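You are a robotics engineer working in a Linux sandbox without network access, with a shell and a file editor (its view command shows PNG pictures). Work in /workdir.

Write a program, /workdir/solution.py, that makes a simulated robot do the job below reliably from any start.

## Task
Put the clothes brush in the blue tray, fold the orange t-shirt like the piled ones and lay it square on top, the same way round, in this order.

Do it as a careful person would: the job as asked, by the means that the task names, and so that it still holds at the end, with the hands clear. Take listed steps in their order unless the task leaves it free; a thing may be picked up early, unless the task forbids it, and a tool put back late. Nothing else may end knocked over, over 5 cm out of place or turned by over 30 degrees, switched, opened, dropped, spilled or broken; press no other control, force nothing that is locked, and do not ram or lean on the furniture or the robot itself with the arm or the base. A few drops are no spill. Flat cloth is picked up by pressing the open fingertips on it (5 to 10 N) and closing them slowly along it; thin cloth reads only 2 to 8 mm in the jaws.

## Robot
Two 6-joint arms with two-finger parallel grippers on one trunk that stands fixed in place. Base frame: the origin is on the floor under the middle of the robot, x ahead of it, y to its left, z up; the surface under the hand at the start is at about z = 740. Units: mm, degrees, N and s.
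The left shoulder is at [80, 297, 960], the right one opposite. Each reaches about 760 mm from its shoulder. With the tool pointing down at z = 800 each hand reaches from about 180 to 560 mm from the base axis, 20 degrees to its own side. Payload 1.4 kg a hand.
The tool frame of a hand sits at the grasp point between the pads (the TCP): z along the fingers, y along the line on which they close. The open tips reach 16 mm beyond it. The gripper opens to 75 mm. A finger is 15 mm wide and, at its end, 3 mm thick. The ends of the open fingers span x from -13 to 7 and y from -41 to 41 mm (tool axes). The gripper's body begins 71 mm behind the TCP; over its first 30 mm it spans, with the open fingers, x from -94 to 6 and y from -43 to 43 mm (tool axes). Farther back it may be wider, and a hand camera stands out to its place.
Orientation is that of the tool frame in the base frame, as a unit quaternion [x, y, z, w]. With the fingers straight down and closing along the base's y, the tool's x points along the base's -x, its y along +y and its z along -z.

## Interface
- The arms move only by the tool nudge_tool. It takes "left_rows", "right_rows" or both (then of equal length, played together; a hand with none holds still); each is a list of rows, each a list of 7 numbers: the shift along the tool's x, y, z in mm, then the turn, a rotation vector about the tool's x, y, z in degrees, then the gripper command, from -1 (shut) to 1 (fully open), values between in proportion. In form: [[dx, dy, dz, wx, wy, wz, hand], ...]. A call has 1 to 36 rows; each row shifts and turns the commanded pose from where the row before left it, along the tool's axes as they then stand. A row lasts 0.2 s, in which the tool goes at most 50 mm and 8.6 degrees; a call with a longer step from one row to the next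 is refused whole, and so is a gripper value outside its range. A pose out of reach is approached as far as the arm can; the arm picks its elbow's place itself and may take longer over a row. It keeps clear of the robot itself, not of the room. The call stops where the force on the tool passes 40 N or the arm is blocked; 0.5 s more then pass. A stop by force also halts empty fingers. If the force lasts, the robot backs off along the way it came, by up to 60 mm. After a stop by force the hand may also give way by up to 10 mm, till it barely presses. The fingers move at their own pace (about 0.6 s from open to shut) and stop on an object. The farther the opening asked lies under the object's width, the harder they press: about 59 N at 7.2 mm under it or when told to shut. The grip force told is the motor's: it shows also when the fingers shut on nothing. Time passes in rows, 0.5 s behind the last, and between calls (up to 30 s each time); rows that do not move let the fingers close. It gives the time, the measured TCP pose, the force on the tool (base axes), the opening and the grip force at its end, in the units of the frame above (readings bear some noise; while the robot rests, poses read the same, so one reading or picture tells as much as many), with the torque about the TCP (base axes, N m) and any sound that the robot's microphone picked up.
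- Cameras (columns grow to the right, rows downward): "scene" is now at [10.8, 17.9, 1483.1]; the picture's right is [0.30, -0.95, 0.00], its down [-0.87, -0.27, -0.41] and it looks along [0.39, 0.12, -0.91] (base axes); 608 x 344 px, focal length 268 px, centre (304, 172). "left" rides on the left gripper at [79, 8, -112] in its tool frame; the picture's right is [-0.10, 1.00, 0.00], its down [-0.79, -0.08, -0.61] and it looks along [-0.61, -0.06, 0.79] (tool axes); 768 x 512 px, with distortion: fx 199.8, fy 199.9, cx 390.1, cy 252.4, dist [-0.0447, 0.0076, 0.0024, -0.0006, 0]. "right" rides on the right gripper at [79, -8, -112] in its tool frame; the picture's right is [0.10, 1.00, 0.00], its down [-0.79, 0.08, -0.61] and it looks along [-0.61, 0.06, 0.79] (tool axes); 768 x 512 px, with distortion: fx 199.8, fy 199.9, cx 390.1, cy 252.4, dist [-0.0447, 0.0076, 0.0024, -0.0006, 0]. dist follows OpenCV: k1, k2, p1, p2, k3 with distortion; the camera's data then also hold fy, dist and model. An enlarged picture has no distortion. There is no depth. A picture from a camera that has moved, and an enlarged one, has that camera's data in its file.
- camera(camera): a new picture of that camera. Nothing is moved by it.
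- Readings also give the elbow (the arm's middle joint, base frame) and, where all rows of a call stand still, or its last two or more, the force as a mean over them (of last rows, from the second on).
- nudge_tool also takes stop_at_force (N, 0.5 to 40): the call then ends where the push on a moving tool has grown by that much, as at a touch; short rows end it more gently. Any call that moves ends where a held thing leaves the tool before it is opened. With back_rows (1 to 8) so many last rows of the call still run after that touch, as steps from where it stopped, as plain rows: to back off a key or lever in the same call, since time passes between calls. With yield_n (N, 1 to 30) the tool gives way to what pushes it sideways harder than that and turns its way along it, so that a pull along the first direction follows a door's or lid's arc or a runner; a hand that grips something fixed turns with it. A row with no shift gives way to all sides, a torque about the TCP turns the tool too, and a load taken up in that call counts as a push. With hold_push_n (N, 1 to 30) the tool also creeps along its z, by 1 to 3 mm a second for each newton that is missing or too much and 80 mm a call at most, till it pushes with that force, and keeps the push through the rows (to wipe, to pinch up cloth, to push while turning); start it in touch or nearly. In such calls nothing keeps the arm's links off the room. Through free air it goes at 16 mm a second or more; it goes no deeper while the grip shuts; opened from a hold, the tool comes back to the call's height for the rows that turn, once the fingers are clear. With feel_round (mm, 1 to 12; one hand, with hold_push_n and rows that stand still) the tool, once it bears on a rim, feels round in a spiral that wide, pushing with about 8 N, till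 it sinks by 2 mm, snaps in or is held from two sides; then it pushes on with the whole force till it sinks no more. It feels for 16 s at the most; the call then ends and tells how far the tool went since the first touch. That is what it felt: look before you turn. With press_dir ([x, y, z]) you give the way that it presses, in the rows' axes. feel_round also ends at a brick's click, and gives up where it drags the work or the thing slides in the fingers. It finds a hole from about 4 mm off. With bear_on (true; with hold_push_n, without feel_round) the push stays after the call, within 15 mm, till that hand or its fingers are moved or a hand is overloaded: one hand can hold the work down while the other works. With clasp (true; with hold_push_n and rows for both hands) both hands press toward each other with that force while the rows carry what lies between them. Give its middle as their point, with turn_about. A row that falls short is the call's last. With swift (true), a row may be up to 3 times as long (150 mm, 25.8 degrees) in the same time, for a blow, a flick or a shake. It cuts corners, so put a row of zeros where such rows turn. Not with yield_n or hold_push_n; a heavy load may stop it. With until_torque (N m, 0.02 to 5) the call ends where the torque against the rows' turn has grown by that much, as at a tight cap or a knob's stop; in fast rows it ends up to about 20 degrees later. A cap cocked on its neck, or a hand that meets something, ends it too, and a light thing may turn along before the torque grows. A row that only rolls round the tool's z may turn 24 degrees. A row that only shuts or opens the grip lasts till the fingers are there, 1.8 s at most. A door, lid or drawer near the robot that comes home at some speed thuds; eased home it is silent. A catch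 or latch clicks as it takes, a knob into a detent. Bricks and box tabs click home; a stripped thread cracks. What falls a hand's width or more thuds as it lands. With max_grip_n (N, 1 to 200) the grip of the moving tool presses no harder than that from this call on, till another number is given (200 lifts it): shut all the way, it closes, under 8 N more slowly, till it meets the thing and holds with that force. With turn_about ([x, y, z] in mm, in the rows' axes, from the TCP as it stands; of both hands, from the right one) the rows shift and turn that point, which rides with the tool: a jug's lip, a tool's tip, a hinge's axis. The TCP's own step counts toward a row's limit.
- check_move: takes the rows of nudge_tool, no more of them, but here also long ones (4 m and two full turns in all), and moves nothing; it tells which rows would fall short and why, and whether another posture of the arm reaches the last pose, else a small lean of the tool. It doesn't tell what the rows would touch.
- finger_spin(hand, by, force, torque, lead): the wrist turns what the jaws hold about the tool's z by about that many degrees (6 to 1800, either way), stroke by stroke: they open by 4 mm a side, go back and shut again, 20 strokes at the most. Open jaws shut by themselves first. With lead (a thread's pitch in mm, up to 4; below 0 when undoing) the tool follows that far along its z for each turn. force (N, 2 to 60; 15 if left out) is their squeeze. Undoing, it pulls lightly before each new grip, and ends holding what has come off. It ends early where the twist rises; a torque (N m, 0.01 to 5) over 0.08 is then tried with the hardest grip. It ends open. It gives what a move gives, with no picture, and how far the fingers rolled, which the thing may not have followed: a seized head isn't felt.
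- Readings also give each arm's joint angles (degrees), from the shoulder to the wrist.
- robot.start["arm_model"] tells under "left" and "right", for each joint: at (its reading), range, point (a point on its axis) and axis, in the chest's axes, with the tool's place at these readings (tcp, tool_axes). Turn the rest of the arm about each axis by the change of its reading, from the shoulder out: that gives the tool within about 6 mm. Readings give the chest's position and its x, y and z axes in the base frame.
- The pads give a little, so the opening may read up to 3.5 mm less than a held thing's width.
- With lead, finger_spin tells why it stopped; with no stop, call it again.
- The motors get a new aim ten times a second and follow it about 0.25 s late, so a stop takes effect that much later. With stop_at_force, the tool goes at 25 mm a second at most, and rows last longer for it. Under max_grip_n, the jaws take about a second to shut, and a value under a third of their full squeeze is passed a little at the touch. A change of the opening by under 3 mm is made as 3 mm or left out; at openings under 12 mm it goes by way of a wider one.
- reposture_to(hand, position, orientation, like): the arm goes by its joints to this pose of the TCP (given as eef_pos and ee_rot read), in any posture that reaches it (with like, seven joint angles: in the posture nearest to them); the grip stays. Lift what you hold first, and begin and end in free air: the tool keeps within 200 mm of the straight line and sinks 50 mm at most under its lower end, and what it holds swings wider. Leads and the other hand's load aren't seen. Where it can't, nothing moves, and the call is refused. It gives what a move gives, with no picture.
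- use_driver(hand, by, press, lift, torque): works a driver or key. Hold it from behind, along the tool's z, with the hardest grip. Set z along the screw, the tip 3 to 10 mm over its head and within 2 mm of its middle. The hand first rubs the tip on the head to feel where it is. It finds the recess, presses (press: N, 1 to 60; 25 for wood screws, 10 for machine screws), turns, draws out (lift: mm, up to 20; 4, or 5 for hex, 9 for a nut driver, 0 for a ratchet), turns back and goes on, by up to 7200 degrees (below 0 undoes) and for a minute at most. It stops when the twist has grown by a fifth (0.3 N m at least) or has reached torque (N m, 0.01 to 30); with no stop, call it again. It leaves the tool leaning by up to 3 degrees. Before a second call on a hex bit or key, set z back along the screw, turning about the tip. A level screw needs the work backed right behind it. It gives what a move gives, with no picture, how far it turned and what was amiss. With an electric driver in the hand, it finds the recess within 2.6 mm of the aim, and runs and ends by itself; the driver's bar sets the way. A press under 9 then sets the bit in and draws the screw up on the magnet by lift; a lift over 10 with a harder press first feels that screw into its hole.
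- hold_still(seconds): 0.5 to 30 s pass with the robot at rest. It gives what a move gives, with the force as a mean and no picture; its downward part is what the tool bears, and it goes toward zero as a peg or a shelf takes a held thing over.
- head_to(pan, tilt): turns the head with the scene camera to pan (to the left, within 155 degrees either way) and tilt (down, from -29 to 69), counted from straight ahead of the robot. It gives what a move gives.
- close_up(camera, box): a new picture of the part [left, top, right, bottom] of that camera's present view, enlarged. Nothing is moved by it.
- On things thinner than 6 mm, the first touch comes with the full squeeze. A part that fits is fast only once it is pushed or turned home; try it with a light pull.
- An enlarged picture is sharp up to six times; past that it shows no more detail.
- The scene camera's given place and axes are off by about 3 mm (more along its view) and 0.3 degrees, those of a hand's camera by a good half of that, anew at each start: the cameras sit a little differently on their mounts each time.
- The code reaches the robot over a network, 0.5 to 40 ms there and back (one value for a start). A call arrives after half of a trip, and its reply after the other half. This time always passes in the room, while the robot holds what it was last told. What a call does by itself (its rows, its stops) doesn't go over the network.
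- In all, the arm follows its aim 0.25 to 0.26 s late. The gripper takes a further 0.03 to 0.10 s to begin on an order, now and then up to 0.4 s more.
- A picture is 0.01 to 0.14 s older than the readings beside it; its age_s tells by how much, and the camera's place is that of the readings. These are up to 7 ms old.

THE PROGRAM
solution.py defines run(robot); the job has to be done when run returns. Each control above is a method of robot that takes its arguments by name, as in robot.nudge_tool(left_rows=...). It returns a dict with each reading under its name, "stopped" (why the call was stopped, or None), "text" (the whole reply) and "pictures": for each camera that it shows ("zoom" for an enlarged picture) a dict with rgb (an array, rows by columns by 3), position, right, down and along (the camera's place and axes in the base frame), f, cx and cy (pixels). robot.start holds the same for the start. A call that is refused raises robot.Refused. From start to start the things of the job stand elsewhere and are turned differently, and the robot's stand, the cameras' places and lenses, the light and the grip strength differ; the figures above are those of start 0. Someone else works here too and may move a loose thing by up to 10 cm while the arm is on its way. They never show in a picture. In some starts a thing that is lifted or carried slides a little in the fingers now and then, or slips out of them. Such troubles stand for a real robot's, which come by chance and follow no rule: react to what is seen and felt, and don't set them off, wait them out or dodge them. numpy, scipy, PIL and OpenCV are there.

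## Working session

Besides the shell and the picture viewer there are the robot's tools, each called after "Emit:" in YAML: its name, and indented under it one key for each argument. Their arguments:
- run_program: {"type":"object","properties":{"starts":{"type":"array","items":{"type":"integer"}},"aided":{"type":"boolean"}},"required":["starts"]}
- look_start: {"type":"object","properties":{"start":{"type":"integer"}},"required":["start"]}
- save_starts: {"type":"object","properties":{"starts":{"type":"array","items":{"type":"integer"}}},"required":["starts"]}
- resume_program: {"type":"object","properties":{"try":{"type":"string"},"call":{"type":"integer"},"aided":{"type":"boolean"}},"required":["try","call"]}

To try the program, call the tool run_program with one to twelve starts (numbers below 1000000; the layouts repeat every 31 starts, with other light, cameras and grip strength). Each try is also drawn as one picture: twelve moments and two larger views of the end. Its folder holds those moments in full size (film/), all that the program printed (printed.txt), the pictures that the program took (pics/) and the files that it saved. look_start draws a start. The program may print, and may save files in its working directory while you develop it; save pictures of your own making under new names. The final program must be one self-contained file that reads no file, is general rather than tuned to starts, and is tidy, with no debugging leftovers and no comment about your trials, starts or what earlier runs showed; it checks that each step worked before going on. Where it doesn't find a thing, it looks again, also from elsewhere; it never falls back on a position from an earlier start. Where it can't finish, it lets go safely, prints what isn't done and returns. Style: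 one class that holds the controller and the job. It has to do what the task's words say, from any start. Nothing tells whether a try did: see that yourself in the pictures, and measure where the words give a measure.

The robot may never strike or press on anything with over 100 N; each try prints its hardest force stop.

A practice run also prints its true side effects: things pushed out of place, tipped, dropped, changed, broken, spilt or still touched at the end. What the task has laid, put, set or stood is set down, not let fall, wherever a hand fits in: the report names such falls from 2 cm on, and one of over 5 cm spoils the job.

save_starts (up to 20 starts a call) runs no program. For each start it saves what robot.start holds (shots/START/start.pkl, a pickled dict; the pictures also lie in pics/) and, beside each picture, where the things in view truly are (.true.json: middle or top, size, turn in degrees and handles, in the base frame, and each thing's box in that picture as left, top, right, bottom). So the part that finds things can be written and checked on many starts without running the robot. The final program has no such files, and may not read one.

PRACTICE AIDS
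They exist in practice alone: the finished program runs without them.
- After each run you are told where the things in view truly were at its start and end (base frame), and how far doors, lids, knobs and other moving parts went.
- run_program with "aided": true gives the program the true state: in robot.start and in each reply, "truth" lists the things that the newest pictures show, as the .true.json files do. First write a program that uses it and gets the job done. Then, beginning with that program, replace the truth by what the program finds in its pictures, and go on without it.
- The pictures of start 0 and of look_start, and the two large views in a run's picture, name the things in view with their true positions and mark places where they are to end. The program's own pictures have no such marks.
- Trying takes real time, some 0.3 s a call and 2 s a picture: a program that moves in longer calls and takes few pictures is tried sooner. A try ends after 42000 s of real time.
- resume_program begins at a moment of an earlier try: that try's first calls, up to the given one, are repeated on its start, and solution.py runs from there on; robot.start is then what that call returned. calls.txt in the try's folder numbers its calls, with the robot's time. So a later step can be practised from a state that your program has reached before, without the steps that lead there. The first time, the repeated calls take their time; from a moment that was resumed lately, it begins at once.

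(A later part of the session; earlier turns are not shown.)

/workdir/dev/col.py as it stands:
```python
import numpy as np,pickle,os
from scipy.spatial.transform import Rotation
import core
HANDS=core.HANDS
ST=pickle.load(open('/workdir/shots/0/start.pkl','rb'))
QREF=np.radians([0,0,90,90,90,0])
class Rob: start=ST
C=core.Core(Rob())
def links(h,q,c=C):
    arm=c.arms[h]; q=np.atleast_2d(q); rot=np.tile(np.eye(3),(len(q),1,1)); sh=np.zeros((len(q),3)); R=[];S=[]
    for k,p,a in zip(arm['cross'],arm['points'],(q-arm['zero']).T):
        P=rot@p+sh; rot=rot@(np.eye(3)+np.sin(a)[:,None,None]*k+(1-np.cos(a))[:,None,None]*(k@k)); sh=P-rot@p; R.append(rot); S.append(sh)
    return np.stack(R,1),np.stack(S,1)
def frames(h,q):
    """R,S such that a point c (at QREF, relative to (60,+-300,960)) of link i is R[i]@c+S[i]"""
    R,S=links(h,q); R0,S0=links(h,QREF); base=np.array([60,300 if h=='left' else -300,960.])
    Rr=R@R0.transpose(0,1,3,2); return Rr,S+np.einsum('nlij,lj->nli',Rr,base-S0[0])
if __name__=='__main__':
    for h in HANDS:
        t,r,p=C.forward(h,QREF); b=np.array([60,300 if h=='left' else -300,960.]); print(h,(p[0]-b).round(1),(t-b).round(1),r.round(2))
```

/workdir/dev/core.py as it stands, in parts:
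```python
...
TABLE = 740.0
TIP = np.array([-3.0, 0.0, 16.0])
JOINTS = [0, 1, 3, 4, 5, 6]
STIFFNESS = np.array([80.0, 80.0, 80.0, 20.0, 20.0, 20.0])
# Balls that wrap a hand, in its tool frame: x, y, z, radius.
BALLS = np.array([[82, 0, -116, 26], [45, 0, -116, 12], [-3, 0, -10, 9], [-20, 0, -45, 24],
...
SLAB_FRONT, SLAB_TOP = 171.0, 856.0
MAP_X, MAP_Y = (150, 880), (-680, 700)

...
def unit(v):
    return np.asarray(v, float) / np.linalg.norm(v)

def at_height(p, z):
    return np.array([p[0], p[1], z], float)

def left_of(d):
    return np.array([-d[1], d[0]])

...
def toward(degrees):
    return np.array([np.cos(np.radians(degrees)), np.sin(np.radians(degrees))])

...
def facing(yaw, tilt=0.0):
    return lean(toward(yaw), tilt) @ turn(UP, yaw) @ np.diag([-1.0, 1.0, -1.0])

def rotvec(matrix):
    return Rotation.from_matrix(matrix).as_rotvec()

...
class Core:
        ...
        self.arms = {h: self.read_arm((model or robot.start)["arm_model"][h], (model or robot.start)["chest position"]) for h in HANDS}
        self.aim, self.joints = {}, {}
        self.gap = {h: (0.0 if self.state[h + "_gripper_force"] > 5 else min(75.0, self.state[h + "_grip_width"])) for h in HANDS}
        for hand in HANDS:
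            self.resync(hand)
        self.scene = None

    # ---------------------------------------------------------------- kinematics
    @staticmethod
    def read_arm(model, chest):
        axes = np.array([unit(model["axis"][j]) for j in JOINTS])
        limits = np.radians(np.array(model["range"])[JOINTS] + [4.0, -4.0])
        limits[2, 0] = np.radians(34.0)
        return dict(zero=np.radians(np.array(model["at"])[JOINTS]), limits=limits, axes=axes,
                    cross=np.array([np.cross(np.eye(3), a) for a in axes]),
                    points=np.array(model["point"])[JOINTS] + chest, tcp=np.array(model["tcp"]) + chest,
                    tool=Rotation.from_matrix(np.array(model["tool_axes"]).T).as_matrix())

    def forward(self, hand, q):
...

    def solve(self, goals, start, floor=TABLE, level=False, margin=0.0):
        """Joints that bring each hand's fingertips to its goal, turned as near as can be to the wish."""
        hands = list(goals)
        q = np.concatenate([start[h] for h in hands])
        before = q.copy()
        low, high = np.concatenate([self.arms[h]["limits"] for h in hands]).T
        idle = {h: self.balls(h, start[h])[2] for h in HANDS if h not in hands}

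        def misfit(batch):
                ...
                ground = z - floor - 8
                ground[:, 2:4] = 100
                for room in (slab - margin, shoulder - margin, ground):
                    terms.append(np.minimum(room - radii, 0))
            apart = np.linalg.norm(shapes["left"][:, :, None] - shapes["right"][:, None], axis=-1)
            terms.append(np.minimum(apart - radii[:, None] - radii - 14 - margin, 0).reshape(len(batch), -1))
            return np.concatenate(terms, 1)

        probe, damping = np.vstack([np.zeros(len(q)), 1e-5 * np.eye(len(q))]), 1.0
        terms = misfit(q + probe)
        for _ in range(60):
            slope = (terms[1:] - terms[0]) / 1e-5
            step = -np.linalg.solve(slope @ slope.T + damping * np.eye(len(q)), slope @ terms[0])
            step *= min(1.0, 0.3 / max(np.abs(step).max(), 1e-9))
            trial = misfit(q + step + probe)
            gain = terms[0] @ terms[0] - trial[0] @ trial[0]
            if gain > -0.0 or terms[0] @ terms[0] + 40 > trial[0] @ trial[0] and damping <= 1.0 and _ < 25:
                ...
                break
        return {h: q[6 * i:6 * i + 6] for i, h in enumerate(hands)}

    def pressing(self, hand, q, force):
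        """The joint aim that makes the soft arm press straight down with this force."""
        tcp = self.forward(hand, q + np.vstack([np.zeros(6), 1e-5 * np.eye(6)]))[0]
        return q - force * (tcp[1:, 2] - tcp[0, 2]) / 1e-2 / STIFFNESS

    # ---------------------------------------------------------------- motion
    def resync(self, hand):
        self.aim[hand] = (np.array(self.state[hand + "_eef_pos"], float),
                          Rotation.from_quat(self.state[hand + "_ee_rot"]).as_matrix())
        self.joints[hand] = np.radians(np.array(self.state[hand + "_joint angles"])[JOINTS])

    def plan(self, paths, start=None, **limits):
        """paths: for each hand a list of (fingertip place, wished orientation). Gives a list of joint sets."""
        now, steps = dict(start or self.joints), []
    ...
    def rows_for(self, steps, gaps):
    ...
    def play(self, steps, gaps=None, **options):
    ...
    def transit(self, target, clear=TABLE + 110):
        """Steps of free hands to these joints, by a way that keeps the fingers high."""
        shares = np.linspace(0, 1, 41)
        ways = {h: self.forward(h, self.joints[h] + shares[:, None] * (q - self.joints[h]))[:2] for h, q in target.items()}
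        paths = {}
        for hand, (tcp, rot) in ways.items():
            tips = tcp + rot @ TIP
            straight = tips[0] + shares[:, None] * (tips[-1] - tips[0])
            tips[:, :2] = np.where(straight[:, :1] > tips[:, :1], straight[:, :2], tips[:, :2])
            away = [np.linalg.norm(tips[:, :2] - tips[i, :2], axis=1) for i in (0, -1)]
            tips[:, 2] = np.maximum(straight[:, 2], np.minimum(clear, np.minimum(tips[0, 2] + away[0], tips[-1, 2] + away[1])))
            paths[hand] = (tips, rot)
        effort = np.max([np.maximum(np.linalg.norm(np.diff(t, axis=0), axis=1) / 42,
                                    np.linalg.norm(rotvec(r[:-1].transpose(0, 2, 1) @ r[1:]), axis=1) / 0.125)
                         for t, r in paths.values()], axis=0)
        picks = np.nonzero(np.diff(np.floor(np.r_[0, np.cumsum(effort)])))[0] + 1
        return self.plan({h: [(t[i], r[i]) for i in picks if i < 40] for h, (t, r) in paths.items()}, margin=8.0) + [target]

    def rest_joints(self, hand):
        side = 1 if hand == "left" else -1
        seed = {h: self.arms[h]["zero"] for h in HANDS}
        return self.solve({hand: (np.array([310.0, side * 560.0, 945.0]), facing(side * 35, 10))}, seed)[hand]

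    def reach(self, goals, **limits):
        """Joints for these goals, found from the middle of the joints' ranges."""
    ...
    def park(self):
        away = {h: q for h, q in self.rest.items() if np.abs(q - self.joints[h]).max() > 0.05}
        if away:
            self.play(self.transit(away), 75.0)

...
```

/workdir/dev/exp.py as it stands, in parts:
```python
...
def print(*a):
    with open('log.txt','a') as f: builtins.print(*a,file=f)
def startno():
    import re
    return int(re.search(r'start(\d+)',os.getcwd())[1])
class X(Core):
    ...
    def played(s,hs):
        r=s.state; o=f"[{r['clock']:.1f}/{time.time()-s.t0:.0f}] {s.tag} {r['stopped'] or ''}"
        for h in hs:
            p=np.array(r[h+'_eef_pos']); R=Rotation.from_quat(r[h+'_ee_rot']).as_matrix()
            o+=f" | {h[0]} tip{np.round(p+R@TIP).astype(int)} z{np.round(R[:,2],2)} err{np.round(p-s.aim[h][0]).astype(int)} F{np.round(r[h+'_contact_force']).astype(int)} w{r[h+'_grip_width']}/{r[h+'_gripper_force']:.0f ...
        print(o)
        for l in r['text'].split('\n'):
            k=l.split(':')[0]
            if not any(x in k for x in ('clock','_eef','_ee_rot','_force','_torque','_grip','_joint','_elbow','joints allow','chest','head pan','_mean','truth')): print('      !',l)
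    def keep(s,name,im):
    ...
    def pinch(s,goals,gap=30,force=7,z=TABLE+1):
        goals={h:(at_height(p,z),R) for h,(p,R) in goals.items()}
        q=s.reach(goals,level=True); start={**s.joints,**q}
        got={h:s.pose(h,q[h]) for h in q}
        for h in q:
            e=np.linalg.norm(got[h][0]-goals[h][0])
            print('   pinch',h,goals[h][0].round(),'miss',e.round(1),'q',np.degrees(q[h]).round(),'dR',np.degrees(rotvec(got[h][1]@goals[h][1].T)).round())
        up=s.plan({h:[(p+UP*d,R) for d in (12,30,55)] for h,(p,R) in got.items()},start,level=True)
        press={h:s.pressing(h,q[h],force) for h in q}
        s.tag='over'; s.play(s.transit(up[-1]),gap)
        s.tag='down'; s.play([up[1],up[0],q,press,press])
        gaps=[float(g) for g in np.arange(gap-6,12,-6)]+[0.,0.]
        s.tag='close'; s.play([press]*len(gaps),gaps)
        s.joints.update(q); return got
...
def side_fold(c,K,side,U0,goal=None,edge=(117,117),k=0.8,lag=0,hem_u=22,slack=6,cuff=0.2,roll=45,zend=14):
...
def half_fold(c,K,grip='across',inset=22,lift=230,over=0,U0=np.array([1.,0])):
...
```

```bash
cd /workdir; cat >> dev/col.py <<'E'
def init():
    B=[(1,20,0,0,58),(1,20,0,70,48),(1,20,0,135,48),(1,20,0,200,48),(1,20,0,264,55),(2,65,0,315,48),(2,130,0,324,46),(2,195,0,324,46),(2,262,0,324,52),
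       (3,305,0,295,45),(3,310,0,250,48),(4,262,0,255,50),(5,265,0,205,48)]
    for x,y,z,r in [[82,0,-116,34],[45,0,-116,22],[-3,0,-5,22],[-20,0,-45,34],[-6,31,-84,26],[-6,-31,-84,26],[-44,31,-84,28],[-44,-31,-84,28],[-82,31,-84,26],[-82,-31,-84,26]]:
        B.append((5,221-x,y,84-z,r))
    B=np.array(B,float)
    return dict(link=B[:,0].astype(int),c=B[:,1:4],r=B[:,4],body=np.array([165.,850,380, 60,300,55,990, 0,0,70]))
def load():
    f='/workdir/dev/colmodel.pkl'
    return pickle.load(open(f,'rb')) if os.path.exists(f) else init()
def centres(M,h,q,F=None):
    R,S=F or frames(h,q); c=M['c']*([1,1,1] if h=='left' else [1,-1,1])
    return np.einsum('nbij,bj->nbi',R[:,M['link']],c)+S[:,M['link']]
def arm_gap(M,ql,qr):
    a,b=centres(M,'left',ql),centres(M,'right',qr)
    return (np.linalg.norm(a[:,:,None]-b[:,None],axis=-1)-M['r'][:,None]-M['r']).min((1,2))
def body_dist(b,p):
    x,y,z=p[...,0],np.abs(p[...,1]),p[...,2]
    d=np.stack([x-b[0],z-b[1],y-b[2]],-1); slab=np.linalg.norm(np.maximum(d,0),axis=-1)+np.minimum(d.max(-1),0)
    sh=np.sqrt((x-b[3])**2+(y-b[4])**2+np.maximum(z-b[6],0)**2)-b[5]
    mast=np.sqrt((x-b[7])**2+np.maximum(y-b[8],0)**2)-b[9]
    return np.stack([slab,sh,mast],-1)
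def body_gap(M,h,q):
    k=M['link']>=3; p=centres(M,h,q)[:,k]
    return (body_dist(M['body'],p).min(-1)-M['r'][k]).min(1)
def rand_q(h,n,rng):
    s=1 if h=='left' else -1
    q=np.radians(np.stack([s*rng.uniform(-25,100,n),rng.uniform(0,100,n),rng.uniform(34,150,n),rng.uniform(-80,84,n),90+rng.normal(0,22,n).clip(-65,65),rng.uniform(-112,112,n)],1))
    return q
def ok(h,q,zmin=715):
    t,r,_=C.forward(h,q); lim=C.arms[h]['limits']
    return (t[:,2]>zmin)&(t[:,2]<1080)&(r[:,2,2]<-0.45)&(t[:,0]>160)&((q>lim[:,0])&(q<lim[:,1])).all(1)
def gen(M,kind,ncalls,band,seed):
    rng=np.random.default_rng(seed); out=[]; pool={}
    sg={h:-np.sign(C.arms[h]['axes'][0,2])*(1 if h=='left' else 1) for h in HANDS}
    for h in HANDS:
        q=rand_q(h,250000,rng); q[:,0]=np.radians(rng.uniform(-25,100,len(q)))*(1 if (C.forward(h,np.r_[0.5,QREF[1:]])[0][0,1]<C.forward(h,QREF)[0][0,1])==(h=='left') else -1)
        q=q[ok(h,q)]; q=q[rng.random(len(q))<np.where(C.forward(h,q)[0][:,2]<830,1,0.35)]; g=body_gap(M,h,q)
        pool[h]=q[g>45] if kind=='arm' else q[(g>band+8)&(g<band+35)]
    rest={h:C.rest_joints(h) for h in HANDS}
    while len(out)<ncalls:
        if kind=='arm':
            Q={h:pool[h][rng.integers(len(pool[h]),size=2000)] for h in HANDS}; g=arm_gap(M,Q['left'],Q['right'])
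            t={h:C.forward(h,Q[h])[0] for h in HANDS}
            idx=np.nonzero((g>band+8)&(g<band+30)&(t['left'][:,1]>t['right'][:,1]-90))[0][:60]
        else:
            Q={h:pool[h][rng.integers(len(pool[h]),size=100)] for h in HANDS}; idx=np.nonzero(arm_gap(M,Q['left'],Q['right'])>90)[0]
        for i in idx:
            P={h:Q[h][i]+np.radians(rng.normal(0,1,(500,6))*[3.5,3.5,4,7,7,9]) for h in HANDS}
            good={h:ok(h,P[h],705) for h in HANDS}; bg={h:body_gap(M,h,P[h]) for h in HANDS}; g=arm_gap(M,P['left'],P['right'])
            if kind=='arm':
                k=np.nonzero(good['left']&good['right']&(bg['left']>30)&(bg['right']>30)&(np.abs(g)<band))[0]
                if len(k)<12: continue
                k=k[:12]; k=k[np.argsort(-g[k])]; sel={h:P[h][k] for h in HANDS}
            else:
                k={h:np.nonzero(good[h]&(np.abs(bg[h])<band))[0][:12] for h in HANDS}
                if min(len(v) for v in k.values())<12: continue
                sel={h:P[h][k[h][np.argsort(-bg[h][k[h]])]] for h in HANDS}
                if arm_gap(M,sel['left'],sel['right']).min()<50: continue
            qs={h:np.vstack([Q[h][i],sel[h]]) for h in HANDS}
            out.append(dict(kind=kind,q=qs,pose={h:C.forward(h,qs[h])[:2] for h in HANDS}))
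    return out[:ncalls]
E
sed -i '/^if __name__/,/print(h,(p\[0\]/d' dev/col.py
cd dev; time python3 -c "
from col import *
M=load(); D=gen(M,'arm',1000,28,0)+gen(M,'body',600,22,1); np.random.shuffle(D); pickle.dump(D,open('colq.pkl','wb')); print(len(D))"
cd ..; cat > solution.py <<'E'
import sys; sys.path.insert(0,'/workdir/dev')
from exp import *
def rows(c,seq):
    aim=dict(c.aim); out={h:[] for h in HANDS}
    for st in seq:
        for h in HANDS:
            p0,r0=aim[h]; p,r=st.get(h,aim[h])
            out[h].append([float(v) for v in np.r_[r0.T@(p-p0),np.degrees(rotvec(r0.T@r)),-0.2]]); aim[h]=(p,r)
    return {h+'_rows':v for h,v in out.items()}
def run(robot):
    c=X(robot); D=pickle.load(open('/workdir/dev/colq.pkl','rb'))[startno()//31::3]; res=[]
    c.play(c.transit(c.reach({'left':(np.array([400,300,980.]),facing(0,10)),'right':(np.array([400,-300,980.]),facing(0,10))})),30.)
    for d in D:
        at=lambda i:{h:(d['pose'][h][0][i],d['pose'][h][1][i]) for h in HANDS}
        b=at(0); pre={h:(np.array([max(b[h][0][0],330),(b[h][0][1]+s*300)/2,max(b[h][0][2],900)]),b[h][1]) for h,s in (('left',1),('right',-1))}
        seq=[pre,b]
        for i in range(1,13): seq+=[at(i),b]
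        try: d['text']=robot.check_move(**rows(c,seq))['text']
        except robot.Refused as e: d['text']='REFUSED '+str(e)
        res.append(d)
    pickle.dump(res,open('res.pkl','wb'))
E
```

```text
1600
real	0m34.407s
user	0m32.891s
sys	0m0.748s
```

Emit:
run_program:
  starts: [11,42,73]
  aided: true

```text
start 11: the program ran to its end; ended at 23 s after 535 calls; force stops 0; side effects: none; picture: runs/013_start11/film.png
truly, at the start (base frame, mm): clothes brush middle [251.0, -50.0, 757.0], turned -2.0 degrees; tee tray top [611.0, -224.0, 744.0], turned -123.0 degrees; orange t-shirt middle [454.0, 240.0, 742.0], its own corners (two of the hem, then the upper outer ends) [[204.0, 45.0, 742.0], [185.0, 409.0, 743.0], [567.0, 521.0, 743.0], [595.0, -27.0, 743.0]], the middle of its top edge [678.0, 252.0, 742.0], 100% lying open; folded club shirt middle [325.0, -258.0, 771.0], turned -89.0 degrees; folded club shirt middle [323.0, -266.0, 750.0], turned -91.0 degrees; blue tray middle [611.0, -224.0, 751.0], turned -123.0 degrees
truly, at the end (base frame, mm): clothes brush middle [251.0, -50.0, 757.0], turned -2.0 degrees; tee tray top [611.0, -224.0, 744.0], turned -123.0 degrees; orange t-shirt middle [454.0, 240.0, 742.0], its own corners (two of the hem, then the upper outer ends) [[204.0, 45.0, 742.0], [185.0, 409.0, 743.0], [567.0, 521.0, 743.0], [595.0, -27.0, 743.0]], the middle of its top edge [678.0, 252.0, 742.0], 100% lying open; folded club shirt middle [325.0, -258.0, 771.0], turned -89.0 degrees; folded club shirt middle [323.0, -266.0, 750.0], turned -91.0 degrees; badge carton middle [614.0, -420.0, 770.0], turned -90.0 degrees; blue tray middle [611.0, -224.0, 751.0], turned -123.0 degrees; paper tape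 roll middle [224.0, 560.0, 752.0], turned -90.0 degrees; preamp middle [389.0, -630.0, 751.0], turned -98.0 degrees; remote middle [249.0, -620.0, 749.0], turned -10.0 degrees

start 42: the program ran to its end; ended at 15 s after 534 calls; force stops 0; side effects: none; picture: runs/013_start42/film.png
truly, at the start (base frame, mm): clothes brush middle [251.0, -50.0, 757.0], turned -2.0 degrees; tee tray top [611.0, -224.0, 744.0], turned -123.0 degrees; orange t-shirt middle [454.0, 240.0, 742.0], its own corners (two of the hem, then the upper outer ends) [[204.0, 45.0, 742.0], [185.0, 409.0, 743.0], [567.0, 521.0, 743.0], [595.0, -27.0, 743.0]], the middle of its top edge [678.0, 252.0, 742.0], 100% lying open; folded club shirt middle [325.0, -258.0, 771.0], turned -89.0 degrees; folded club shirt middle [323.0, -266.0, 750.0], turned -91.0 degrees; blue tray middle [611.0, -224.0, 751.0], turned -123.0 degrees
truly, at the end (base frame, mm): clothes brush middle [251.0, -50.0, 757.0], turned -2.0 degrees; tee tray top [611.0, -224.0, 744.0], turned -123.0 degrees; orange t-shirt middle [454.0, 240.0, 742.0], its own corners (two of the hem, then the upper outer ends) [[204.0, 45.0, 742.0], [185.0, 409.0, 743.0], [567.0, 521.0, 743.0], [595.0, -27.0, 743.0]], the middle of its top edge [678.0, 252.0, 742.0], 100% lying open; folded club shirt middle [325.0, -258.0, 771.0], turned -89.0 degrees; folded club shirt middle [323.0, -266.0, 750.0], turned -91.0 degrees; badge carton middle [614.0, -420.0, 770.0], turned -90.0 degrees; blue tray middle [611.0, -224.0, 751.0], turned -123.0 degrees; paper tape roll middle [224.0, 560.0, 752.0], turned -90.0 degrees; preamp middle [389.0, -630.0, 751.0], turned -98.0 degrees; remote middle [249.0, -620.0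, 749.0], turned -10.0 degrees

start 73: the program ran to its end; ended at 17 s after 534 calls; force stops 0; side effects: none; picture: runs/013_start73/film.png
truly, at the start (base frame, mm): clothes brush middle [251.0, -50.0, 757.0], turned -2.0 degrees; tee tray top [611.0, -224.0, 744.0], turned -123.0 degrees; orange t-shirt middle [454.0, 240.0, 742.0], its own corners (two of the hem, then the upper outer ends) [[204.0, 45.0, 742.0], [185.0, 409.0, 743.0], [567.0, 521.0, 743.0], [595.0, -27.0, 743.0]], the middle of its top edge [678.0, 252.0, 742.0], 100% lying open; folded club shirt middle [325.0, -258.0, 771.0], turned -89.0 degrees; folded club shirt middle [323.0, -266.0, 750.0], turned -91.0 degrees; blue tray middle [611.0, -224.0, 751.0], turned -123.0 degrees
truly, at the end (base frame, mm): clothes brush middle [251.0, -50.0, 757.0], turned -2.0 degrees; tee tray top [611.0, -224.0, 744.0], turned -123.0 degrees; orange t-shirt middle [454.0, 240.0, 742.0], its own corners (two of the hem, then the upper outer ends) [[204.0, 45.0, 742.0], [185.0, 409.0, 743.0], [567.0, 521.0, 743.0], [595.0, -27.0, 743.0]], the middle of its top edge [678.0, 252.0, 742.0], 100% lying open; folded club shirt middle [325.0, -258.0, 771.0], turned -89.0 degrees; folded club shirt middle [323.0, -266.0, 750.0], turned -91.0 degrees; badge carton middle [614.0, -420.0, 770.0], turned -90.0 degrees; blue tray middle [611.0, -224.0, 751.0], turned -123.0 degrees; paper tape roll middle [224.0, 560.0, 752.0], turned -90.0 degrees; preamp middle [389.0, -630.0, 751.0], turned -98.0 degrees; remote middle [249.0, -620.0, 749.0], turned -10.0 degrees
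```

```bash
cd /workdir/dev; cat > colfit.py <<'E'
from col import *
import glob,re,collections,sys
from scipy.optimize import minimize
def data():
    A=[];B=[];cnt=collections.Counter()
    for f in glob.glob('/workdir/runs/*/res.pkl'):
        for d in pickle.load(open(f,'rb')):
            bad={h:set() for h in HANDS}; why={h:'' for h in HANDS}
            if d['text'].startswith('REF'): cnt['ref']+=1; continue
            for l in d['text'].split('\n'):
                m=re.match(r'(left|right) hand would fall short: row ([\d, ]+)\(row \d+: ([^;]*)',l)
                if m: bad[m[1]]=set(map(int,m[2].replace(',',' ').split())); why[m[1]]=m[3]; cnt[d['kind']+' '+m[3]]+=1
            if d['kind']=='arm':
                if any(w and 'other arm' not in w for w in why.values()): continue
                b=bad['left']|bad['right']
                for i in range(1,13):
                    if 2*i in b: break
                    A.append((d['q']['left'][i],d['q']['right'][i],2*i+1 in b))
            else:
                for h in HANDS:
                    if why[h] and 'body' not in why[h]: continue
                    for i in range(1,13):
                        if 2*i in bad[h]: break
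                        B.append((h,d['q'][h][i],2*i+1 in bad[h]))
    print(cnt); return A,B
A,B=data(); M=load() if len(sys.argv)>1 else init()
ya=np.array([a[2] for a in A]); Fa={h:frames(h,np.array([a[i] for a in A])) for i,h in enumerate(HANDS)}
B.sort(key=lambda b:b[0]); yb=np.array([b[2] for b in B]); Fb={h:frames(h,np.array([b[1] for b in B if b[0]==h])) for h in HANDS}
print(len(A),ya.mean(),len(B),yb.mean())
n=len(M['r']); mir={'left':np.array([1,1,1.]),'right':np.array([1,-1,1.])}
def unpack(x): return dict(link=M['link'],c=x[:3*n].reshape(n,3),r=x[3*n:4*n],body=x[4*n:])
x0=np.r_[M['c'].ravel(),M['r'],M['body']]; xi=np.r_[init()['c'].ravel(),init()['r'],init()['body']] if len(init()['r'])==n else x0
def loss(x,T,s,rep=False):
    m=unpack(x); gc=np.zeros((n,3)); gr=np.zeros(n); gb=np.zeros(len(m['body']))
    def logi(g,y):
        z=np.where(y,g,-g)/s; w=np.where(y,1.5,1.0); p=1/(1+np.exp(-np.clip(z,-30,30))); l=np.logaddexp(0,z)
        return (w*np.log1p(l/2)*2).sum(), w*p*np.where(y,1,-1)/s/(1+l/2)
    a,b=(centres(m,h,None,Fa[h]) for h in HANDS)
    D=np.sqrt((a*a).sum(-1)[:,:,None]+(b*b).sum(-1)[:,None]-2*a@b.transpose(0,2,1)); G=D-m['r'][:,None]-m['r']; g0=G.min((1,2)); E=np.exp(-(G-g0[:,None,None])/T); Z=E.sum((1,2))
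    L,dg=logi(g0-T*np.log(Z),ya); Wt=E*(dg/Z)[:,None,None]; gr-=Wt.sum((0,2))+Wt.sum((0,1)); Wd=Wt/D
    for h,v in (('left',a*Wd.sum(2)[...,None]-Wd@b),('right',b*Wd.sum(1)[...,None]-Wd.transpose(0,2,1)@a)):
        gc+=np.einsum('nbij,nbi->bj',Fa[h][0][:,m['link']],v)*mir[h]
    p=np.concatenate([centres(m,h,None,Fb[h]) for h in HANDS]); k=m['link']>=3; p=p[:,k]
    d=body_dist(m['body'],p); G=d-m['r'][k][:,None]; g1=G.min((1,2)); E=np.exp(-(G-g1[:,None,None])/T); Z=E.sum((1,2))
    L2,dg=logi(g1-T*np.log(Z),yb); Wt=E*(dg/Z)[:,None,None]; gr[k]-=Wt.sum((0,2))
    v=np.stack([((body_dist(m['body'],p+e*1e-3)-d)*Wt).sum(-1)*1e3 for e in np.eye(3)],-1); nl=len(Fb['left'][0])
    for h,vv in (('left',v[:nl]),('right',v[nl:])): gc[k]+=np.einsum('nbij,nbi->bj',Fb[h][0][:,m['link'][k]],vv)*mir[h]
    gb=np.array([((body_dist(m['body']+e*1e-3,p)-d)*Wt).sum()*1e3 for e in np.eye(len(gb))])
    if rep:
        for nm,g,y in (('arm',g0,ya),('body',g1,yb)):
            print(nm,'acc',((g<0)==y).mean().round(3),'hits at gap>3,6,10,15:',[(int((y&(g>t)).sum())) for t in (3,6,10,15)],'free at gap<-3,-6,-10:',[int((~y&(g<-t)).sum()) for t in (3,6,10)],'of',len(y))
    return L+L2+0.004*((x-xi)**2).sum(),np.r_[gc.ravel(),gr,gb]+0.008*(x-xi)
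loss(x0,1,3,True); x=x0
for T,s,it in ((2,5,40),(1,2.5,60),(0.5,1.5,60)):
    x=minimize(loss,x,args=(T,s),jac=True,method='L-BFGS-B',options=dict(maxiter=it)).x; loss(x,T,s,True)
M=unpack(x); pickle.dump(M,open('colmodel.pkl','wb'))
np.set_printoptions(suppress=True); print(np.c_[M['link'],M['c'],M['r']].round().astype(int).tolist(),M['body'].round())
E
time python3 colfit.py
```

```text
Counter({'arm the arm would meet the other arm': 763, "body the arm would meet the robot's body": 493, 'body joint 4 at its end (1 is at the shoulder)': 272, 'arm joint 4 at its end (1 is at the shoulder)': 138, 'arm joint 6 at its end (1 is at the shoulder)': 49, 'body joint 6 at its end (1 is at the shoulder)': 22, "arm the arm can't take that pose from this posture": 6, 'arm the arm is stretched': 1})
9547 0.09573688069550644 10762 0.10750789816019327
arm acc 0.824 hits at gap>3,6,10,15: [273, 226, 182, 128] free at gap<-3,-6,-10: [1021, 787, 519] of 9547
body acc 0.842 hits at gap>3,6,10,15: [207, 154, 92, 43] free at gap<-3,-6,-10: [956, 591, 271] of 10762
arm acc 0.951 hits at gap>3,6,10,15: [155, 80, 24, 7] free at gap<-3,-6,-10: [118, 58, 28] of 9547
body acc 0.953 hits at gap>3,6,10,15: [174, 54, 11, 1] free at gap<-3,-6,-10: [85, 47, 26] of 10762
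arm acc 0.957 hits at gap>3,6,10,15: [82, 36, 12, 6] free at gap<-3,-6,-10: [122, 59, 30] of 9547
body acc 0.958 hits at gap>3,6,10,15: [67, 9, 0, 0] free at gap<-3,-6,-10: [101, 55, 28] of 10762
arm acc 0.957 hits at gap>3,6,10,15: [71, 35, 14, 6] free at gap<-3,-6,-10: [132, 71, 31] of 9547
body acc 0.958 hits at gap>3,6,10,15: [41, 8, 0, 0] free at gap<-3,-6,-10: [113, 61, 29] of 10762
[[1, 20, 0, 0, 58], [1, 20, 1, 70, 47], [1, 10, 5, 129, 44], [1, 25, 4, 210, 47], [1, 11, -8, 264, 54], [2, 47, -37, 314, 50], [2, 145, 4, 331, 40], [2, 209, 13, 329, 47], [2, 252, 2, 326, 49], [3, 270, -4, 312, 48], [3, 322, 5, 254, 46], [4, 268, 5, 261, 37], [5, 269, 6, 219, 32], [5, 134, 9, 204, 12], [5, 164, 6, 193, 7], [5, 227, 0, 87, 20], [5, 268, -31, 125, 6], [5, 222, 35, 153, 8], [5, 216, -37, 136, 1], [5, 268, 29, 168, 13], [5, 264, -23, 171, 12], [5, 309, 33, 140, 5], [5, 309, -32, 140, 6]] [ 165.  859.  433.   62.  300.   63. 1009.   -8.   -1.   62.]
real	1m11.406s
user	1m19.235s
sys	0m6.960s
```

```bash
cd /workdir/dev; python3 - <<'E'
from col import *
import glob,re
V={}
for f in glob.glob('/workdir/runs/*/res.pkl'):
    for d in pickle.load(open(f,'rb')):
        for l in d['text'].split('\n'):
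            m=re.match(r'(left|right) hand would fall short: row ([\d, ]+)\(row (\d+): ([^;]*); (short by [^;)]*)',l)
            if m and 'at its end' in m[4]:
                r=int(m[3]); V.setdefault(m[4],[]).append((r,np.degrees(d['q'][m[1]][(r-1)//2 if r%2 else 0]).round(),m[5]))
for k,v in V.items():
    print(k,np.bincount([a[0] for a in v]))
    for a in [a for a in v if a[0]>1][:8]: print(a)
E
```

```text
joint 4 at its end (1 is at the shoulder) [  0 410]
joint 6 at its end (1 is at the shoulder) [ 0 71]
```

```bash
cd /workdir/dev; sed -i "s/why\[m\[1\]\]=m\[3\]; /why[m[1]]='' if 'row 1:' in l else m[3]; /" colfit.py
python3 - <<'E'
import re
s=open('col.py').read()
a=s.index('def init():'); b=s.index('def load():')
s=s[:a]+'''def init():
    B=[(1,20,0,0,58),(1,20,0,90,46),(1,20,0,180,46),(1,15,0,264,54),(2,50,-20,310,46),(2,50,20,310,46),(2,110,0,324,43),(2,160,0,328,43),(2,210,0,328,46),(2,258,0,324,49),
       (3,285,0,300,45),(3,322,0,254,46),(4,268,0,258,40),(5,267,0,215,34),(5,134,8,204,14),(5,170,6,195,10),(5,225,0,85,16),(5,238,0,125,16),
       (5,225,28,160,14),(5,225,-28,160,14),(5,265,26,168,16),(5,265,-26,168,16),(5,302,28,160,14),(5,302,-28,160,14)]
    B=np.array(B,float)
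    return dict(link=B[:,0].astype(int),c=B[:,1:4],r=B[:,4],body=np.array([165.,859,433, 62,300,63,1009, -8,0,62]))
'''+s[b:]
open('col.py','w').write(s)
E
python3 colfit.py | tail -3; python3 -c "
from col import *
M=load(); D=gen(M,'arm',1300,14,2)+gen(M,'body',500,12,3); np.random.shuffle(D); pickle.dump(D,open('colq.pkl','wb')); print(len(D))"; cd ..; sed -i 's#//31::3#//31::2#' solution.py
```

```text
arm acc 0.957 hits at gap>3,6,10,15: [90, 43, 16, 5] free at gap<-3,-6,-10: [145, 86, 42] of 10418
body acc 0.949 hits at gap>3,6,10,15: [77, 13, 3, 1] free at gap<-3,-6,-10: [202, 117, 62] of 12206
[[1, 20, 0, 0, 58], [1, 13, 6, 106, 49], [1, 20, 9, 192, 49], [1, 12, -1, 261, 60], [2, 46, -39, 314, 49], [2, 57, 17, 323, 58], [2, 113, 3, 326, 41], [2, 153, -4, 335, 31], [2, 211, 11, 329, 46], [2, 253, 2, 325, 50], [3, 270, -4, 312, 47], [3, 323, 5, 255, 45], [4, 269, 3, 266, 35], [5, 271, 3, 222, 29], [5, 132, 9, 204, 11], [5, 165, 10, 190, 5], [5, 226, 0, 90, 22], [5, 240, -2, 127, 7], [5, 218, 41, 148, 1], [5, 228, -32, 147, 11], [5, 264, 23, 171, 11], [5, 263, -22, 170, 9], [5, 310, 34, 141, 5], [5, 307, -32, 141, 7]] [ 164.  860.  433.   62.  301.   63. 1016.  -10.   -0.   60.]
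1800
```

Emit:
run_program:
  starts: [11,42]
  aided: true

```text
start 11: the program ran to its end; ended at 38 s after 901 calls; force stops 0; side effects: none; picture: runs/014_start11/film.png
truly, at the start (base frame, mm): clothes brush middle [251.0, -50.0, 757.0], turned -2.0 degrees; tee tray top [611.0, -224.0, 744.0], turned -123.0 degrees; orange t-shirt middle [454.0, 240.0, 742.0], its own corners (two of the hem, then the upper outer ends) [[204.0, 45.0, 742.0], [185.0, 409.0, 743.0], [567.0, 521.0, 743.0], [595.0, -27.0, 743.0]], the middle of its top edge [678.0, 252.0, 742.0], 100% lying open; folded club shirt middle [325.0, -258.0, 771.0], turned -89.0 degrees; folded club shirt middle [323.0, -266.0, 750.0], turned -91.0 degrees; blue tray middle [611.0, -224.0, 751.0], turned -123.0 degrees
truly, at the end (base frame, mm): clothes brush middle [251.0, -50.0, 757.0], turned -2.0 degrees; tee tray top [611.0, -224.0, 744.0], turned -123.0 degrees; orange t-shirt middle [454.0, 240.0, 742.0], its own corners (two of the hem, then the upper outer ends) [[204.0, 45.0, 742.0], [185.0, 409.0, 743.0], [567.0, 521.0, 743.0], [595.0, -27.0, 743.0]], the middle of its top edge [678.0, 252.0, 742.0], 100% lying open; folded club shirt middle [325.0, -258.0, 771.0], turned -89.0 degrees; folded club shirt middle [323.0, -266.0, 750.0], turned -91.0 degrees; badge carton middle [614.0, -420.0, 770.0], turned -90.0 degrees; blue tray middle [611.0, -224.0, 751.0], turned -123.0 degrees; paper tape roll middle [224.0, 560.0, 752.0], turned -90.0 degrees; preamp middle [389.0, -630.0, 751.0], turned -98.0 degrees; remote middle [249.0, -620.0, 749.0], turned -10.0 degrees

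start 42: the program ran to its end; ended at 23 s after 901 calls; force stops 0; side effects: none; picture: runs/014_start42/film.png
truly, at the start (base frame, mm): clothes brush middle [251.0, -50.0, 757.0], turned -2.0 degrees; tee tray top [611.0, -224.0, 744.0], turned -123.0 degrees; orange t-shirt middle [454.0, 240.0, 742.0], its own corners (two of the hem, then the upper outer ends) [[204.0, 45.0, 742.0], [185.0, 409.0, 743.0], [567.0, 521.0, 743.0], [595.0, -27.0, 743.0]], the middle of its top edge [678.0, 252.0, 742.0], 100% lying open; folded club shirt middle [325.0, -258.0, 771.0], turned -89.0 degrees; folded club shirt middle [323.0, -266.0, 750.0], turned -91.0 degrees; blue tray middle [611.0, -224.0, 751.0], turned -123.0 degrees
truly, at the end (base frame, mm): clothes brush middle [251.0, -50.0, 757.0], turned -2.0 degrees; tee tray top [611.0, -224.0, 744.0], turned -123.0 degrees; orange t-shirt middle [454.0, 240.0, 742.0], its own corners (two of the hem, then the upper outer ends) [[204.0, 45.0, 742.0], [185.0, 409.0, 743.0], [567.0, 521.0, 743.0], [595.0, -27.0, 743.0]], the middle of its top edge [678.0, 252.0, 742.0], 100% lying open; folded club shirt middle [325.0, -258.0, 771.0], turned -89.0 degrees; folded club shirt middle [323.0, -266.0, 750.0], turned -91.0 degrees; badge carton middle [614.0, -420.0, 770.0], turned -90.0 degrees; blue tray middle [611.0, -224.0, 751.0], turned -123.0 degrees; paper tape roll middle [224.0, 560.0, 752.0], turned -90.0 degrees; preamp middle [389.0, -630.0, 751.0], turned -98.0 degrees; remote middle [249.0, -620.0, 749.0], turned -10.0 degrees
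```

```bash
cd /workdir/dev; time python3 colfit.py cont
```

```text
Counter({'arm the arm would meet the other arm': 2678, "body the arm would meet the robot's body": 1182, 'body joint 4 at its end (1 is at the shoulder)': 512, 'arm joint 4 at its end (1 is at the shoulder)': 297, 'arm joint 6 at its end (1 is at the shoulder)': 129, 'body joint 6 at its end (1 is at the shoulder)': 41, "arm the arm can't take that pose from this posture": 12, 'arm the arm is stretched': 2})
23120 0.18827854671280278 21893 0.19558763074955465
arm acc 0.872 hits at gap>3,6,10,15: [604, 298, 79, 5] free at gap<-3,-6,-10: [1059, 547, 219] of 23120
body acc 0.904 hits at gap>3,6,10,15: [248, 54, 12, 1] free at gap<-3,-6,-10: [652, 322, 108] of 21893
arm acc 0.895 hits at gap>3,6,10,15: [835, 447, 163, 31] free at gap<-3,-6,-10: [459, 224, 66] of 23120
body acc 0.9 hits at gap>3,6,10,15: [656, 190, 34, 5] free at gap<-3,-6,-10: [429, 214, 77] of 21893
arm acc 0.895 hits at gap>3,6,10,15: [580, 303, 95, 16] free at gap<-3,-6,-10: [655, 308, 101] of 23120
body acc 0.904 hits at gap>3,6,10,15: [361, 101, 17, 3] free at gap<-3,-6,-10: [546, 295, 101] of 21893
arm acc 0.896 hits at gap>3,6,10,15: [524, 260, 88, 16] free at gap<-3,-6,-10: [716, 341, 121] of 23120
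body acc 0.904 hits at gap>3,6,10,15: [263, 55, 3, 0] free at gap<-3,-6,-10: [591, 317, 119] of 21893
[[1, 20, 0, 0, 58], [1, 14, 12, 116, 51], [1, 15, 11, 194, 53], [1, 15, -5, 256, 54], [2, 45, -37, 315, 50], [2, 57, 20, 322, 64], [2, 120, 2, 327, 39], [2, 161, 0, 331, 36], [2, 219, 11, 327, 49], [2, 261, -3, 325, 48], [3, 269, 1, 311, 50], [3, 324, 5, 254, 44], [4, 271, 3, 258, 36], [5, 267, 1, 230, 33], [5, 131, 8, 203, 10], [5, 169, 9, 197, -10], [5, 225, -2, 82, 17], [5, 239, -2, 127, -4], [5, 217, 36, 126, 1], [5, 218, -37, 137, 2], [5, 265, 32, 173, -4], [5, 274, -33, 115, 0], [5, 310, 33, 138, 5], [5, 310, -33, 143, 7]] [ 164.  860.  435.   62.  301.   61. 1017.  -17.   -2.   53.]
real	3m0.925s
user	2m37.949s
sys	0m34.210s
```

```bash
cd /workdir/dev; cp colmodel.pkl colmodel_mir.pkl; sed -i "s/else \[1,-1,1\])/else [1,1,1])/" col.py; sed -i "s/'right':np.array(\[1,-1,1.\])/'right':np.array([1,1,1.])/" colfit.py; python3 colfit.py | tail -3
```

```text
arm acc 0.891 hits at gap>3,6,10,15: [626, 349, 138, 42] free at gap<-3,-6,-10: [753, 343, 122] of 23120
body acc 0.899 hits at gap>3,6,10,15: [373, 119, 24, 2] free at gap<-3,-6,-10: [630, 323, 115] of 21893
[[1, 20, 0, 0, 58], [1, 20, 1, 114, 39], [1, 21, -1, 162, 37], [1, 13, 0, 241, 57], [2, 43, -37, 315, 50], [2, 45, 35, 315, 52], [2, 116, 1, 328, 40], [2, 166, -1, 328, 37], [2, 214, 0, 334, 40], [2, 256, -1, 323, 50], [3, 269, 0, 312, 50], [3, 327, 0, 256, 41], [4, 270, 1, 259, 33], [5, 267, -1, 229, 33], [5, 129, 0, 202, 8], [5, 171, 4, 230, -5], [5, 225, 1, 85, 18], [5, 238, 0, 127, -5], [5, 219, 38, 137, 3], [5, 219, -38, 142, 4], [5, 260, 53, 171, -8], [5, 302, -44, 167, 1], [5, 306, 32, 141, 8], [5, 310, -32, 137, 5]] [ 164.  861.  433.   65.  296.   58. 1016.  -17.   -2.   53.]
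```

```bash
cd /workdir/dev; cp core.py core_old.py; sed -i 's/^import core$/import core_old as core/' col.py; python3 - <<'E'
s=open('core.py').read()
a=s.index('# Balls that wrap'); b=s.index('MAP_X, MAP_Y')
s=s[:a]+'''# Balls that wrap an arm at the joint angles UPRIGHT: link, then x, y, z from the shoulder, then radius.
UPRIGHT = np.radians([0, 0, 90, 90, 90, 0])
BALLS = np.array([[1, 20, 0, 0, 58], [1, 20, 0, 120, 42], [1, 15, 0, 241, 57], [2, 44, 36, 315, 52], [2, 44, -36, 315, 52],
                  [2, 116, 0, 328, 40], [2, 166, 0, 328, 38], [2, 214, 0, 332, 42], [3, 265, 0, 317, 52],
                  [3, 326, 0, 255, 43], [4, 270, 0, 255, 35], [5, 267, 0, 225, 33], [5, 130, 0, 202, 10],
                  [5, 170, 0, 200, 3], [5, 225, 0, 84, 18], [5, 219, 38, 140, 4], [5, 219, -38, 140, 4],
                  [5, 308, 32, 140, 7], [5, 308, -32, 140, 7]], float)
# The corners of a gripper's body and camera, in its tool frame.
CORNERS = np.array([[6, 43, -71], [6, -43, -71], [-94, 43, -71], [-94, -43, -71], [104, 20, -100], [104, -20, -100],
                    [75, 20, -88], [75, -20, -88]], float)
'''+s[b:]
a=s.index('    @staticmethod\n    def read_arm'); b=s.index('        probe, damping')
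s=s[:a]+'''    def read_arm(self, model, chest):
        axes = np.array([unit(model["axis"][j]) for j in JOINTS])
        limits = np.radians(np.array(model["range"])[JOINTS] + [4.0, -4.0])
        limits[2, 0] = np.radians(34.0)
        arm = dict(zero=np.radians(np.array(model["at"])[JOINTS]), limits=limits, axes=axes,
                   cross=np.array([np.cross(np.eye(3), a) for a in axes]),
                   points=np.array(model["point"])[JOINTS] + chest, tcp=np.array(model["tcp"]) + chest,
                   tool=Rotation.from_matrix(np.array(model["tool_axes"]).T).as_matrix())
        rot, shift = (a[0, BALLS[:, 0].astype(int)] for a in self.links(arm, UPRIGHT))
        arm["balls"] = np.einsum("bji,bj->bi", rot, BALLS[:, 1:4] + at_height(arm["points"][0], chest[2]) - shift)
        return arm

    @staticmethod
    def links(arm, q):
        """How each link is turned and shifted against the arm's model, for a batch of joint sets."""
        q = np.atleast_2d(q)
        rots, shifts = [np.tile(np.eye(3), (len(q), 1, 1))], [np.zeros((len(q), 3))]
        for k, point, angle in zip(arm["cross"], arm["points"], (q - arm["zero"]).T):
            rots.append(rots[-1] @ (np.eye(3) + np.sin(angle)[:, None, None] * k + (1 - np.cos(angle))[:, None, None] * (k @ k)))
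            shifts.append(shifts[-1] + (rots[-2] - rots[-1]) @ point)
        return np.stack(rots[1:], 1), np.stack(shifts[1:], 1)

    def forward(self, hand, q):
        """TCP, tool axes and ball centres, for a batch of joint sets."""
        arm, link = self.arms[hand], BALLS[:, 0].astype(int)
        rot, shift = self.links(arm, q)
        return (rot[:, 5] @ arm["tcp"] + shift[:, 5], rot[:, 5] @ arm["tool"],
                np.einsum("nbij,bj->nbi", rot[:, link], arm["balls"]) + shift[:, link])

    def pose(self, hand, q):
        tcp, rot, _ = self.forward(hand, q)
        return tcp[0] + rot[0] @ TIP, rot[0]

    def pressing(self, hand, q, force):
        """The joint aim that makes the soft arm press straight down with this force."""
        arm = self.arms[hand]
        rot, shift = self.links(arm, q)
        lever = (rot[:, 5] @ arm["tcp"] + shift[:, 5])[:, None] - np.einsum("nlij,lj->nli", rot, arm["points"]) - shift
        rise = np.cross(np.einsum("nlij,lj->nli", rot, arm["axes"]), lever)[..., 2]
        return q - (force * rise / 1000 / STIFFNESS).reshape(np.shape(q))

    @staticmethod
    def room(shapes):
        """How far the balls are from the other arm's, and from the robot's body."""
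        radii = BALLS[:, 4]
        apart = np.linalg.norm(shapes["left"][:, :, None] - shapes["right"][:, None], axis=-1) - radii[:, None] - radii
        gaps = [apart.reshape(len(apart), -1) - 16]
        for centres in shapes.values():
            x, y, z = np.broadcast_to(centres, (len(apart),) + centres.shape[1:])[:, 8:].transpose(2, 0, 1)
            ahead, above = x - 164, z - 861
            slab = np.hypot(np.maximum(ahead, 0), np.maximum(above, 0)) + np.minimum(np.maximum(ahead, above), 0)
            shoulder = np.sqrt((x - 64) ** 2 + (np.abs(y) - 299) ** 2 + np.maximum(z - 1017, 0) ** 2) - 60
            gaps += [slab - radii[8:] - 8, shoulder - radii[8:] - 10]
        return np.concatenate(gaps, 1)

    def solve(self, goals, start, floor=TABLE, force=0.0, level=False, margin=0.0):
        """Joints that bring each hand's fingertips to its goal, turned as near as can be to the wish."""
        hands = list(goals)
        q = np.concatenate([start[h] for h in hands])
        before = q.copy()
        low, high = np.concatenate([self.arms[h]["limits"] for h in hands]).T
        idle = {h: self.forward(h, start[h])[2] for h in HANDS}

        def misfit(batch):
            terms, shapes, pressed = [(batch - before) * 0.3], dict(idle), dict(idle)
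            terms.append(300 * (np.minimum(batch - low, 0) + np.maximum(batch - high, 0)))
            for i, hand in enumerate(hands):
                joints = batch[:, 6 * i:6 * i + 6]
                tcp, rot, shapes[hand] = self.forward(hand, joints)
                terms += [tcp + rot @ TIP - goals[hand][0], 6.0 * rotvec(rot @ goals[hand][1].T)]
                terms.append(np.minimum(tcp[:, 2:] + rot[:, 2] @ CORNERS.T - floor - 10, 0))
                if level:
                    terms.append(100.0 * rot[:, 2:, 1])
                if force:
                    pressed[hand] = self.forward(hand, self.pressing(hand, joints, force))[2]
            terms += [np.minimum(self.room(s) - margin, 0) for s in ((shapes, pressed) if force else (shapes,))]
            return np.concatenate(terms, 1)

'''+s[b:]
a=s.index('    def pressing(self, hand, q, force):',s.index('def solve')); b=s.index('    # ---------------------------------------------------------------- motion')
s=s[:a]+s[b:]
s=s.replace("margin=8.0) + [target]","margin=10.0) + [target]")
open('core.py','w').write(s)
s=open('exp.py').read()
s=s.replace("q=s.reach(goals,level=True); start","q=s.reach(goals,level=True,force=force); start")
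s=s.replace("'_mean','truth')","'_mean','truth','stops so far')")
open('exp.py','w').write(s)
E
cat > dry.py <<'E'
"""offline stand-in for the robot: plays rows exactly, to see what the planner does"""
import pickle,numpy as np,builtins,exp
from exp import *
exp.print=builtins.print
class Rob: start=pickle.load(open('/workdir/shots/0/start.pkl','rb'))
class D(X):
    verbose=True
    def plan(s,paths,start=None,**k):
        st=X.plan(s,paths,start,**k)
        s.miss=max(np.linalg.norm(s.pose(h,q[h])[0]-p[0]) for h in paths for q,p in zip(st,paths[h]))
        s.dR=max(np.degrees(np.linalg.norm(rotvec(s.pose(h,q[h])[1].T@p[1]))) for h in paths for q,p in zip(st,paths[h]))
        return st
    def play(s,steps,gaps=None,**o):
        rows,ends=s.rows_for(steps,gaps if isinstance(gaps,list) else [gaps]*len(steps)); worst=99; jump=0
        for st in steps:
            jump=max(jump,max(np.degrees(np.abs(st[h]-s.joints[h])).max() for h in st))
            s.joints.update(st); worst=min(worst,s.room({h:s.forward(h,s.joints[h])[2] for h in HANDS}).min())
        s.aim.update(ends[-1][0]); s.state=dict(s.state,left_grip_width=3,right_grip_width=3)
        if s.verbose or worst<-5 or s.miss>4: builtins.print(f'   {s.tag}: rows {len(ends)} room {worst:.0f} miss {s.miss:.0f} dR {s.dR:.0f} jump {jump:.0f}')
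        return True
    def snap(s,*a,**k): pass
def outline(O,ang):
    P=np.array([(0,0),(0,182),(291,185),(281,222),(387,275),(499,56),(484,0)],float); P=np.vstack([P,P[::-1]*[1,-1]])
    P=np.vstack([np.linspace(a,b,int(np.linalg.norm(a-b))+1) for a,b in zip(P,P[1:])]); U=toward(ang)
    return np.array(O)+P[:,:1]*U+P[:,1:]*left_of(U)
def strip(O,ang,w=210):
    P=np.array([(0,w/2),(490,w/2),(490,-w/2),(0,-w/2),(0,w/2)],float)
    P=np.vstack([np.linspace(a,b,int(np.linalg.norm(a-b))+1) for a,b in zip(P,P[1:])]); U=toward(ang)
    return np.array(O)+P[:,:1]*U+P[:,1:]*left_of(U)
E
python3 - <<'E'
from dry import *
c=D(Rob()); c.tag='park'; c.park(); t=time.time()
side_fold(c,outline((190,227),3),-1,toward(3),goal=(225,125)); c.tag='park'; c.park()
side_fold(c,outline((220,125),3),1,toward(3)); c.tag='park';c.park()
half_fold(c,strip((220,125),3)); builtins.print(time.time()-t)
E
```

```text
   park: rows 15 room 99 miss 0 dR 0 jump 8
   pinch left [573. -13. 741.] miss 0.1 q [32. 61. 72.  8. 94.  5.] dR [-3. -7. -4.]
   pinch right [222.  54. 741.] miss 0.1 q [54. 53. 84. 51. 77. 56.] dR [ 0. 16. -5.]
   over: rows 23 room -0 miss 0 dR 0 jump 8
   down: rows 6 room -0 miss 0 dR 0 jump 4
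   close: rows 4 room -0 miss 0 dR 0 jump 0
frame [193. 227.] 2.4 cuff 0.2 held [3, 3]
   arc: rows 22 room -0 miss 0 dR 26 jump 11
   open: rows 6 room 5 miss 0 dR 13 jump 5
   park: rows 22 room 99 miss 0 dR 0 jump 8
   pinch left [576. 404. 741.] miss 0.0 q [-11.  62.  61.  40.  95.  17.] dR [ 0. -1. -0.]
   pinch right [234. 300. 741.] miss 0.0 q [72. 70. 52. 22. 83. -9.] dR [ 1. -0.  0.]
   over: rows 35 room -0 miss 0 dR 0 jump 6
   down: rows 6 room -0 miss 0 dR 0 jump 4
   close: rows 4 room 8 miss 0 dR 0 jump 0
frame [223. 125.] 3.6 cuff 0.2 held [3, 3]
   arc: rows 15 room -0 miss 0 dR 19 jump 9
   open: rows 6 room -0 miss 0 dR 1 jump 6
   park: rows 21 room 10 miss 0 dR 0 jump 6
strip len 490 widths [210. 210. 210. 210. 210. 210. 210. 210. 210.] O [220. 125.] ang 3.0
   pinch left [226. 208. 741.] miss 0.2 q [ 37.  50. 108.  57.  96.  -9.] dR [48. 20. 36.]
   pinch right [234.  43. 741.] miss 0.2 q [ 66.  44.  96.  37.  89. -35.] dR [-22.  -3.   8.]
   over: rows 23 room -0 miss 0 dR 10 jump 12
   down: rows 5 room -0 miss 0 dR 10 jump 6
   close: rows 4 room -0 miss 0 dR 10 jump 0
held [3, 3]
   lift: rows 15 room -0 miss 0 dR 27 jump 10
1.6451539993286133
```

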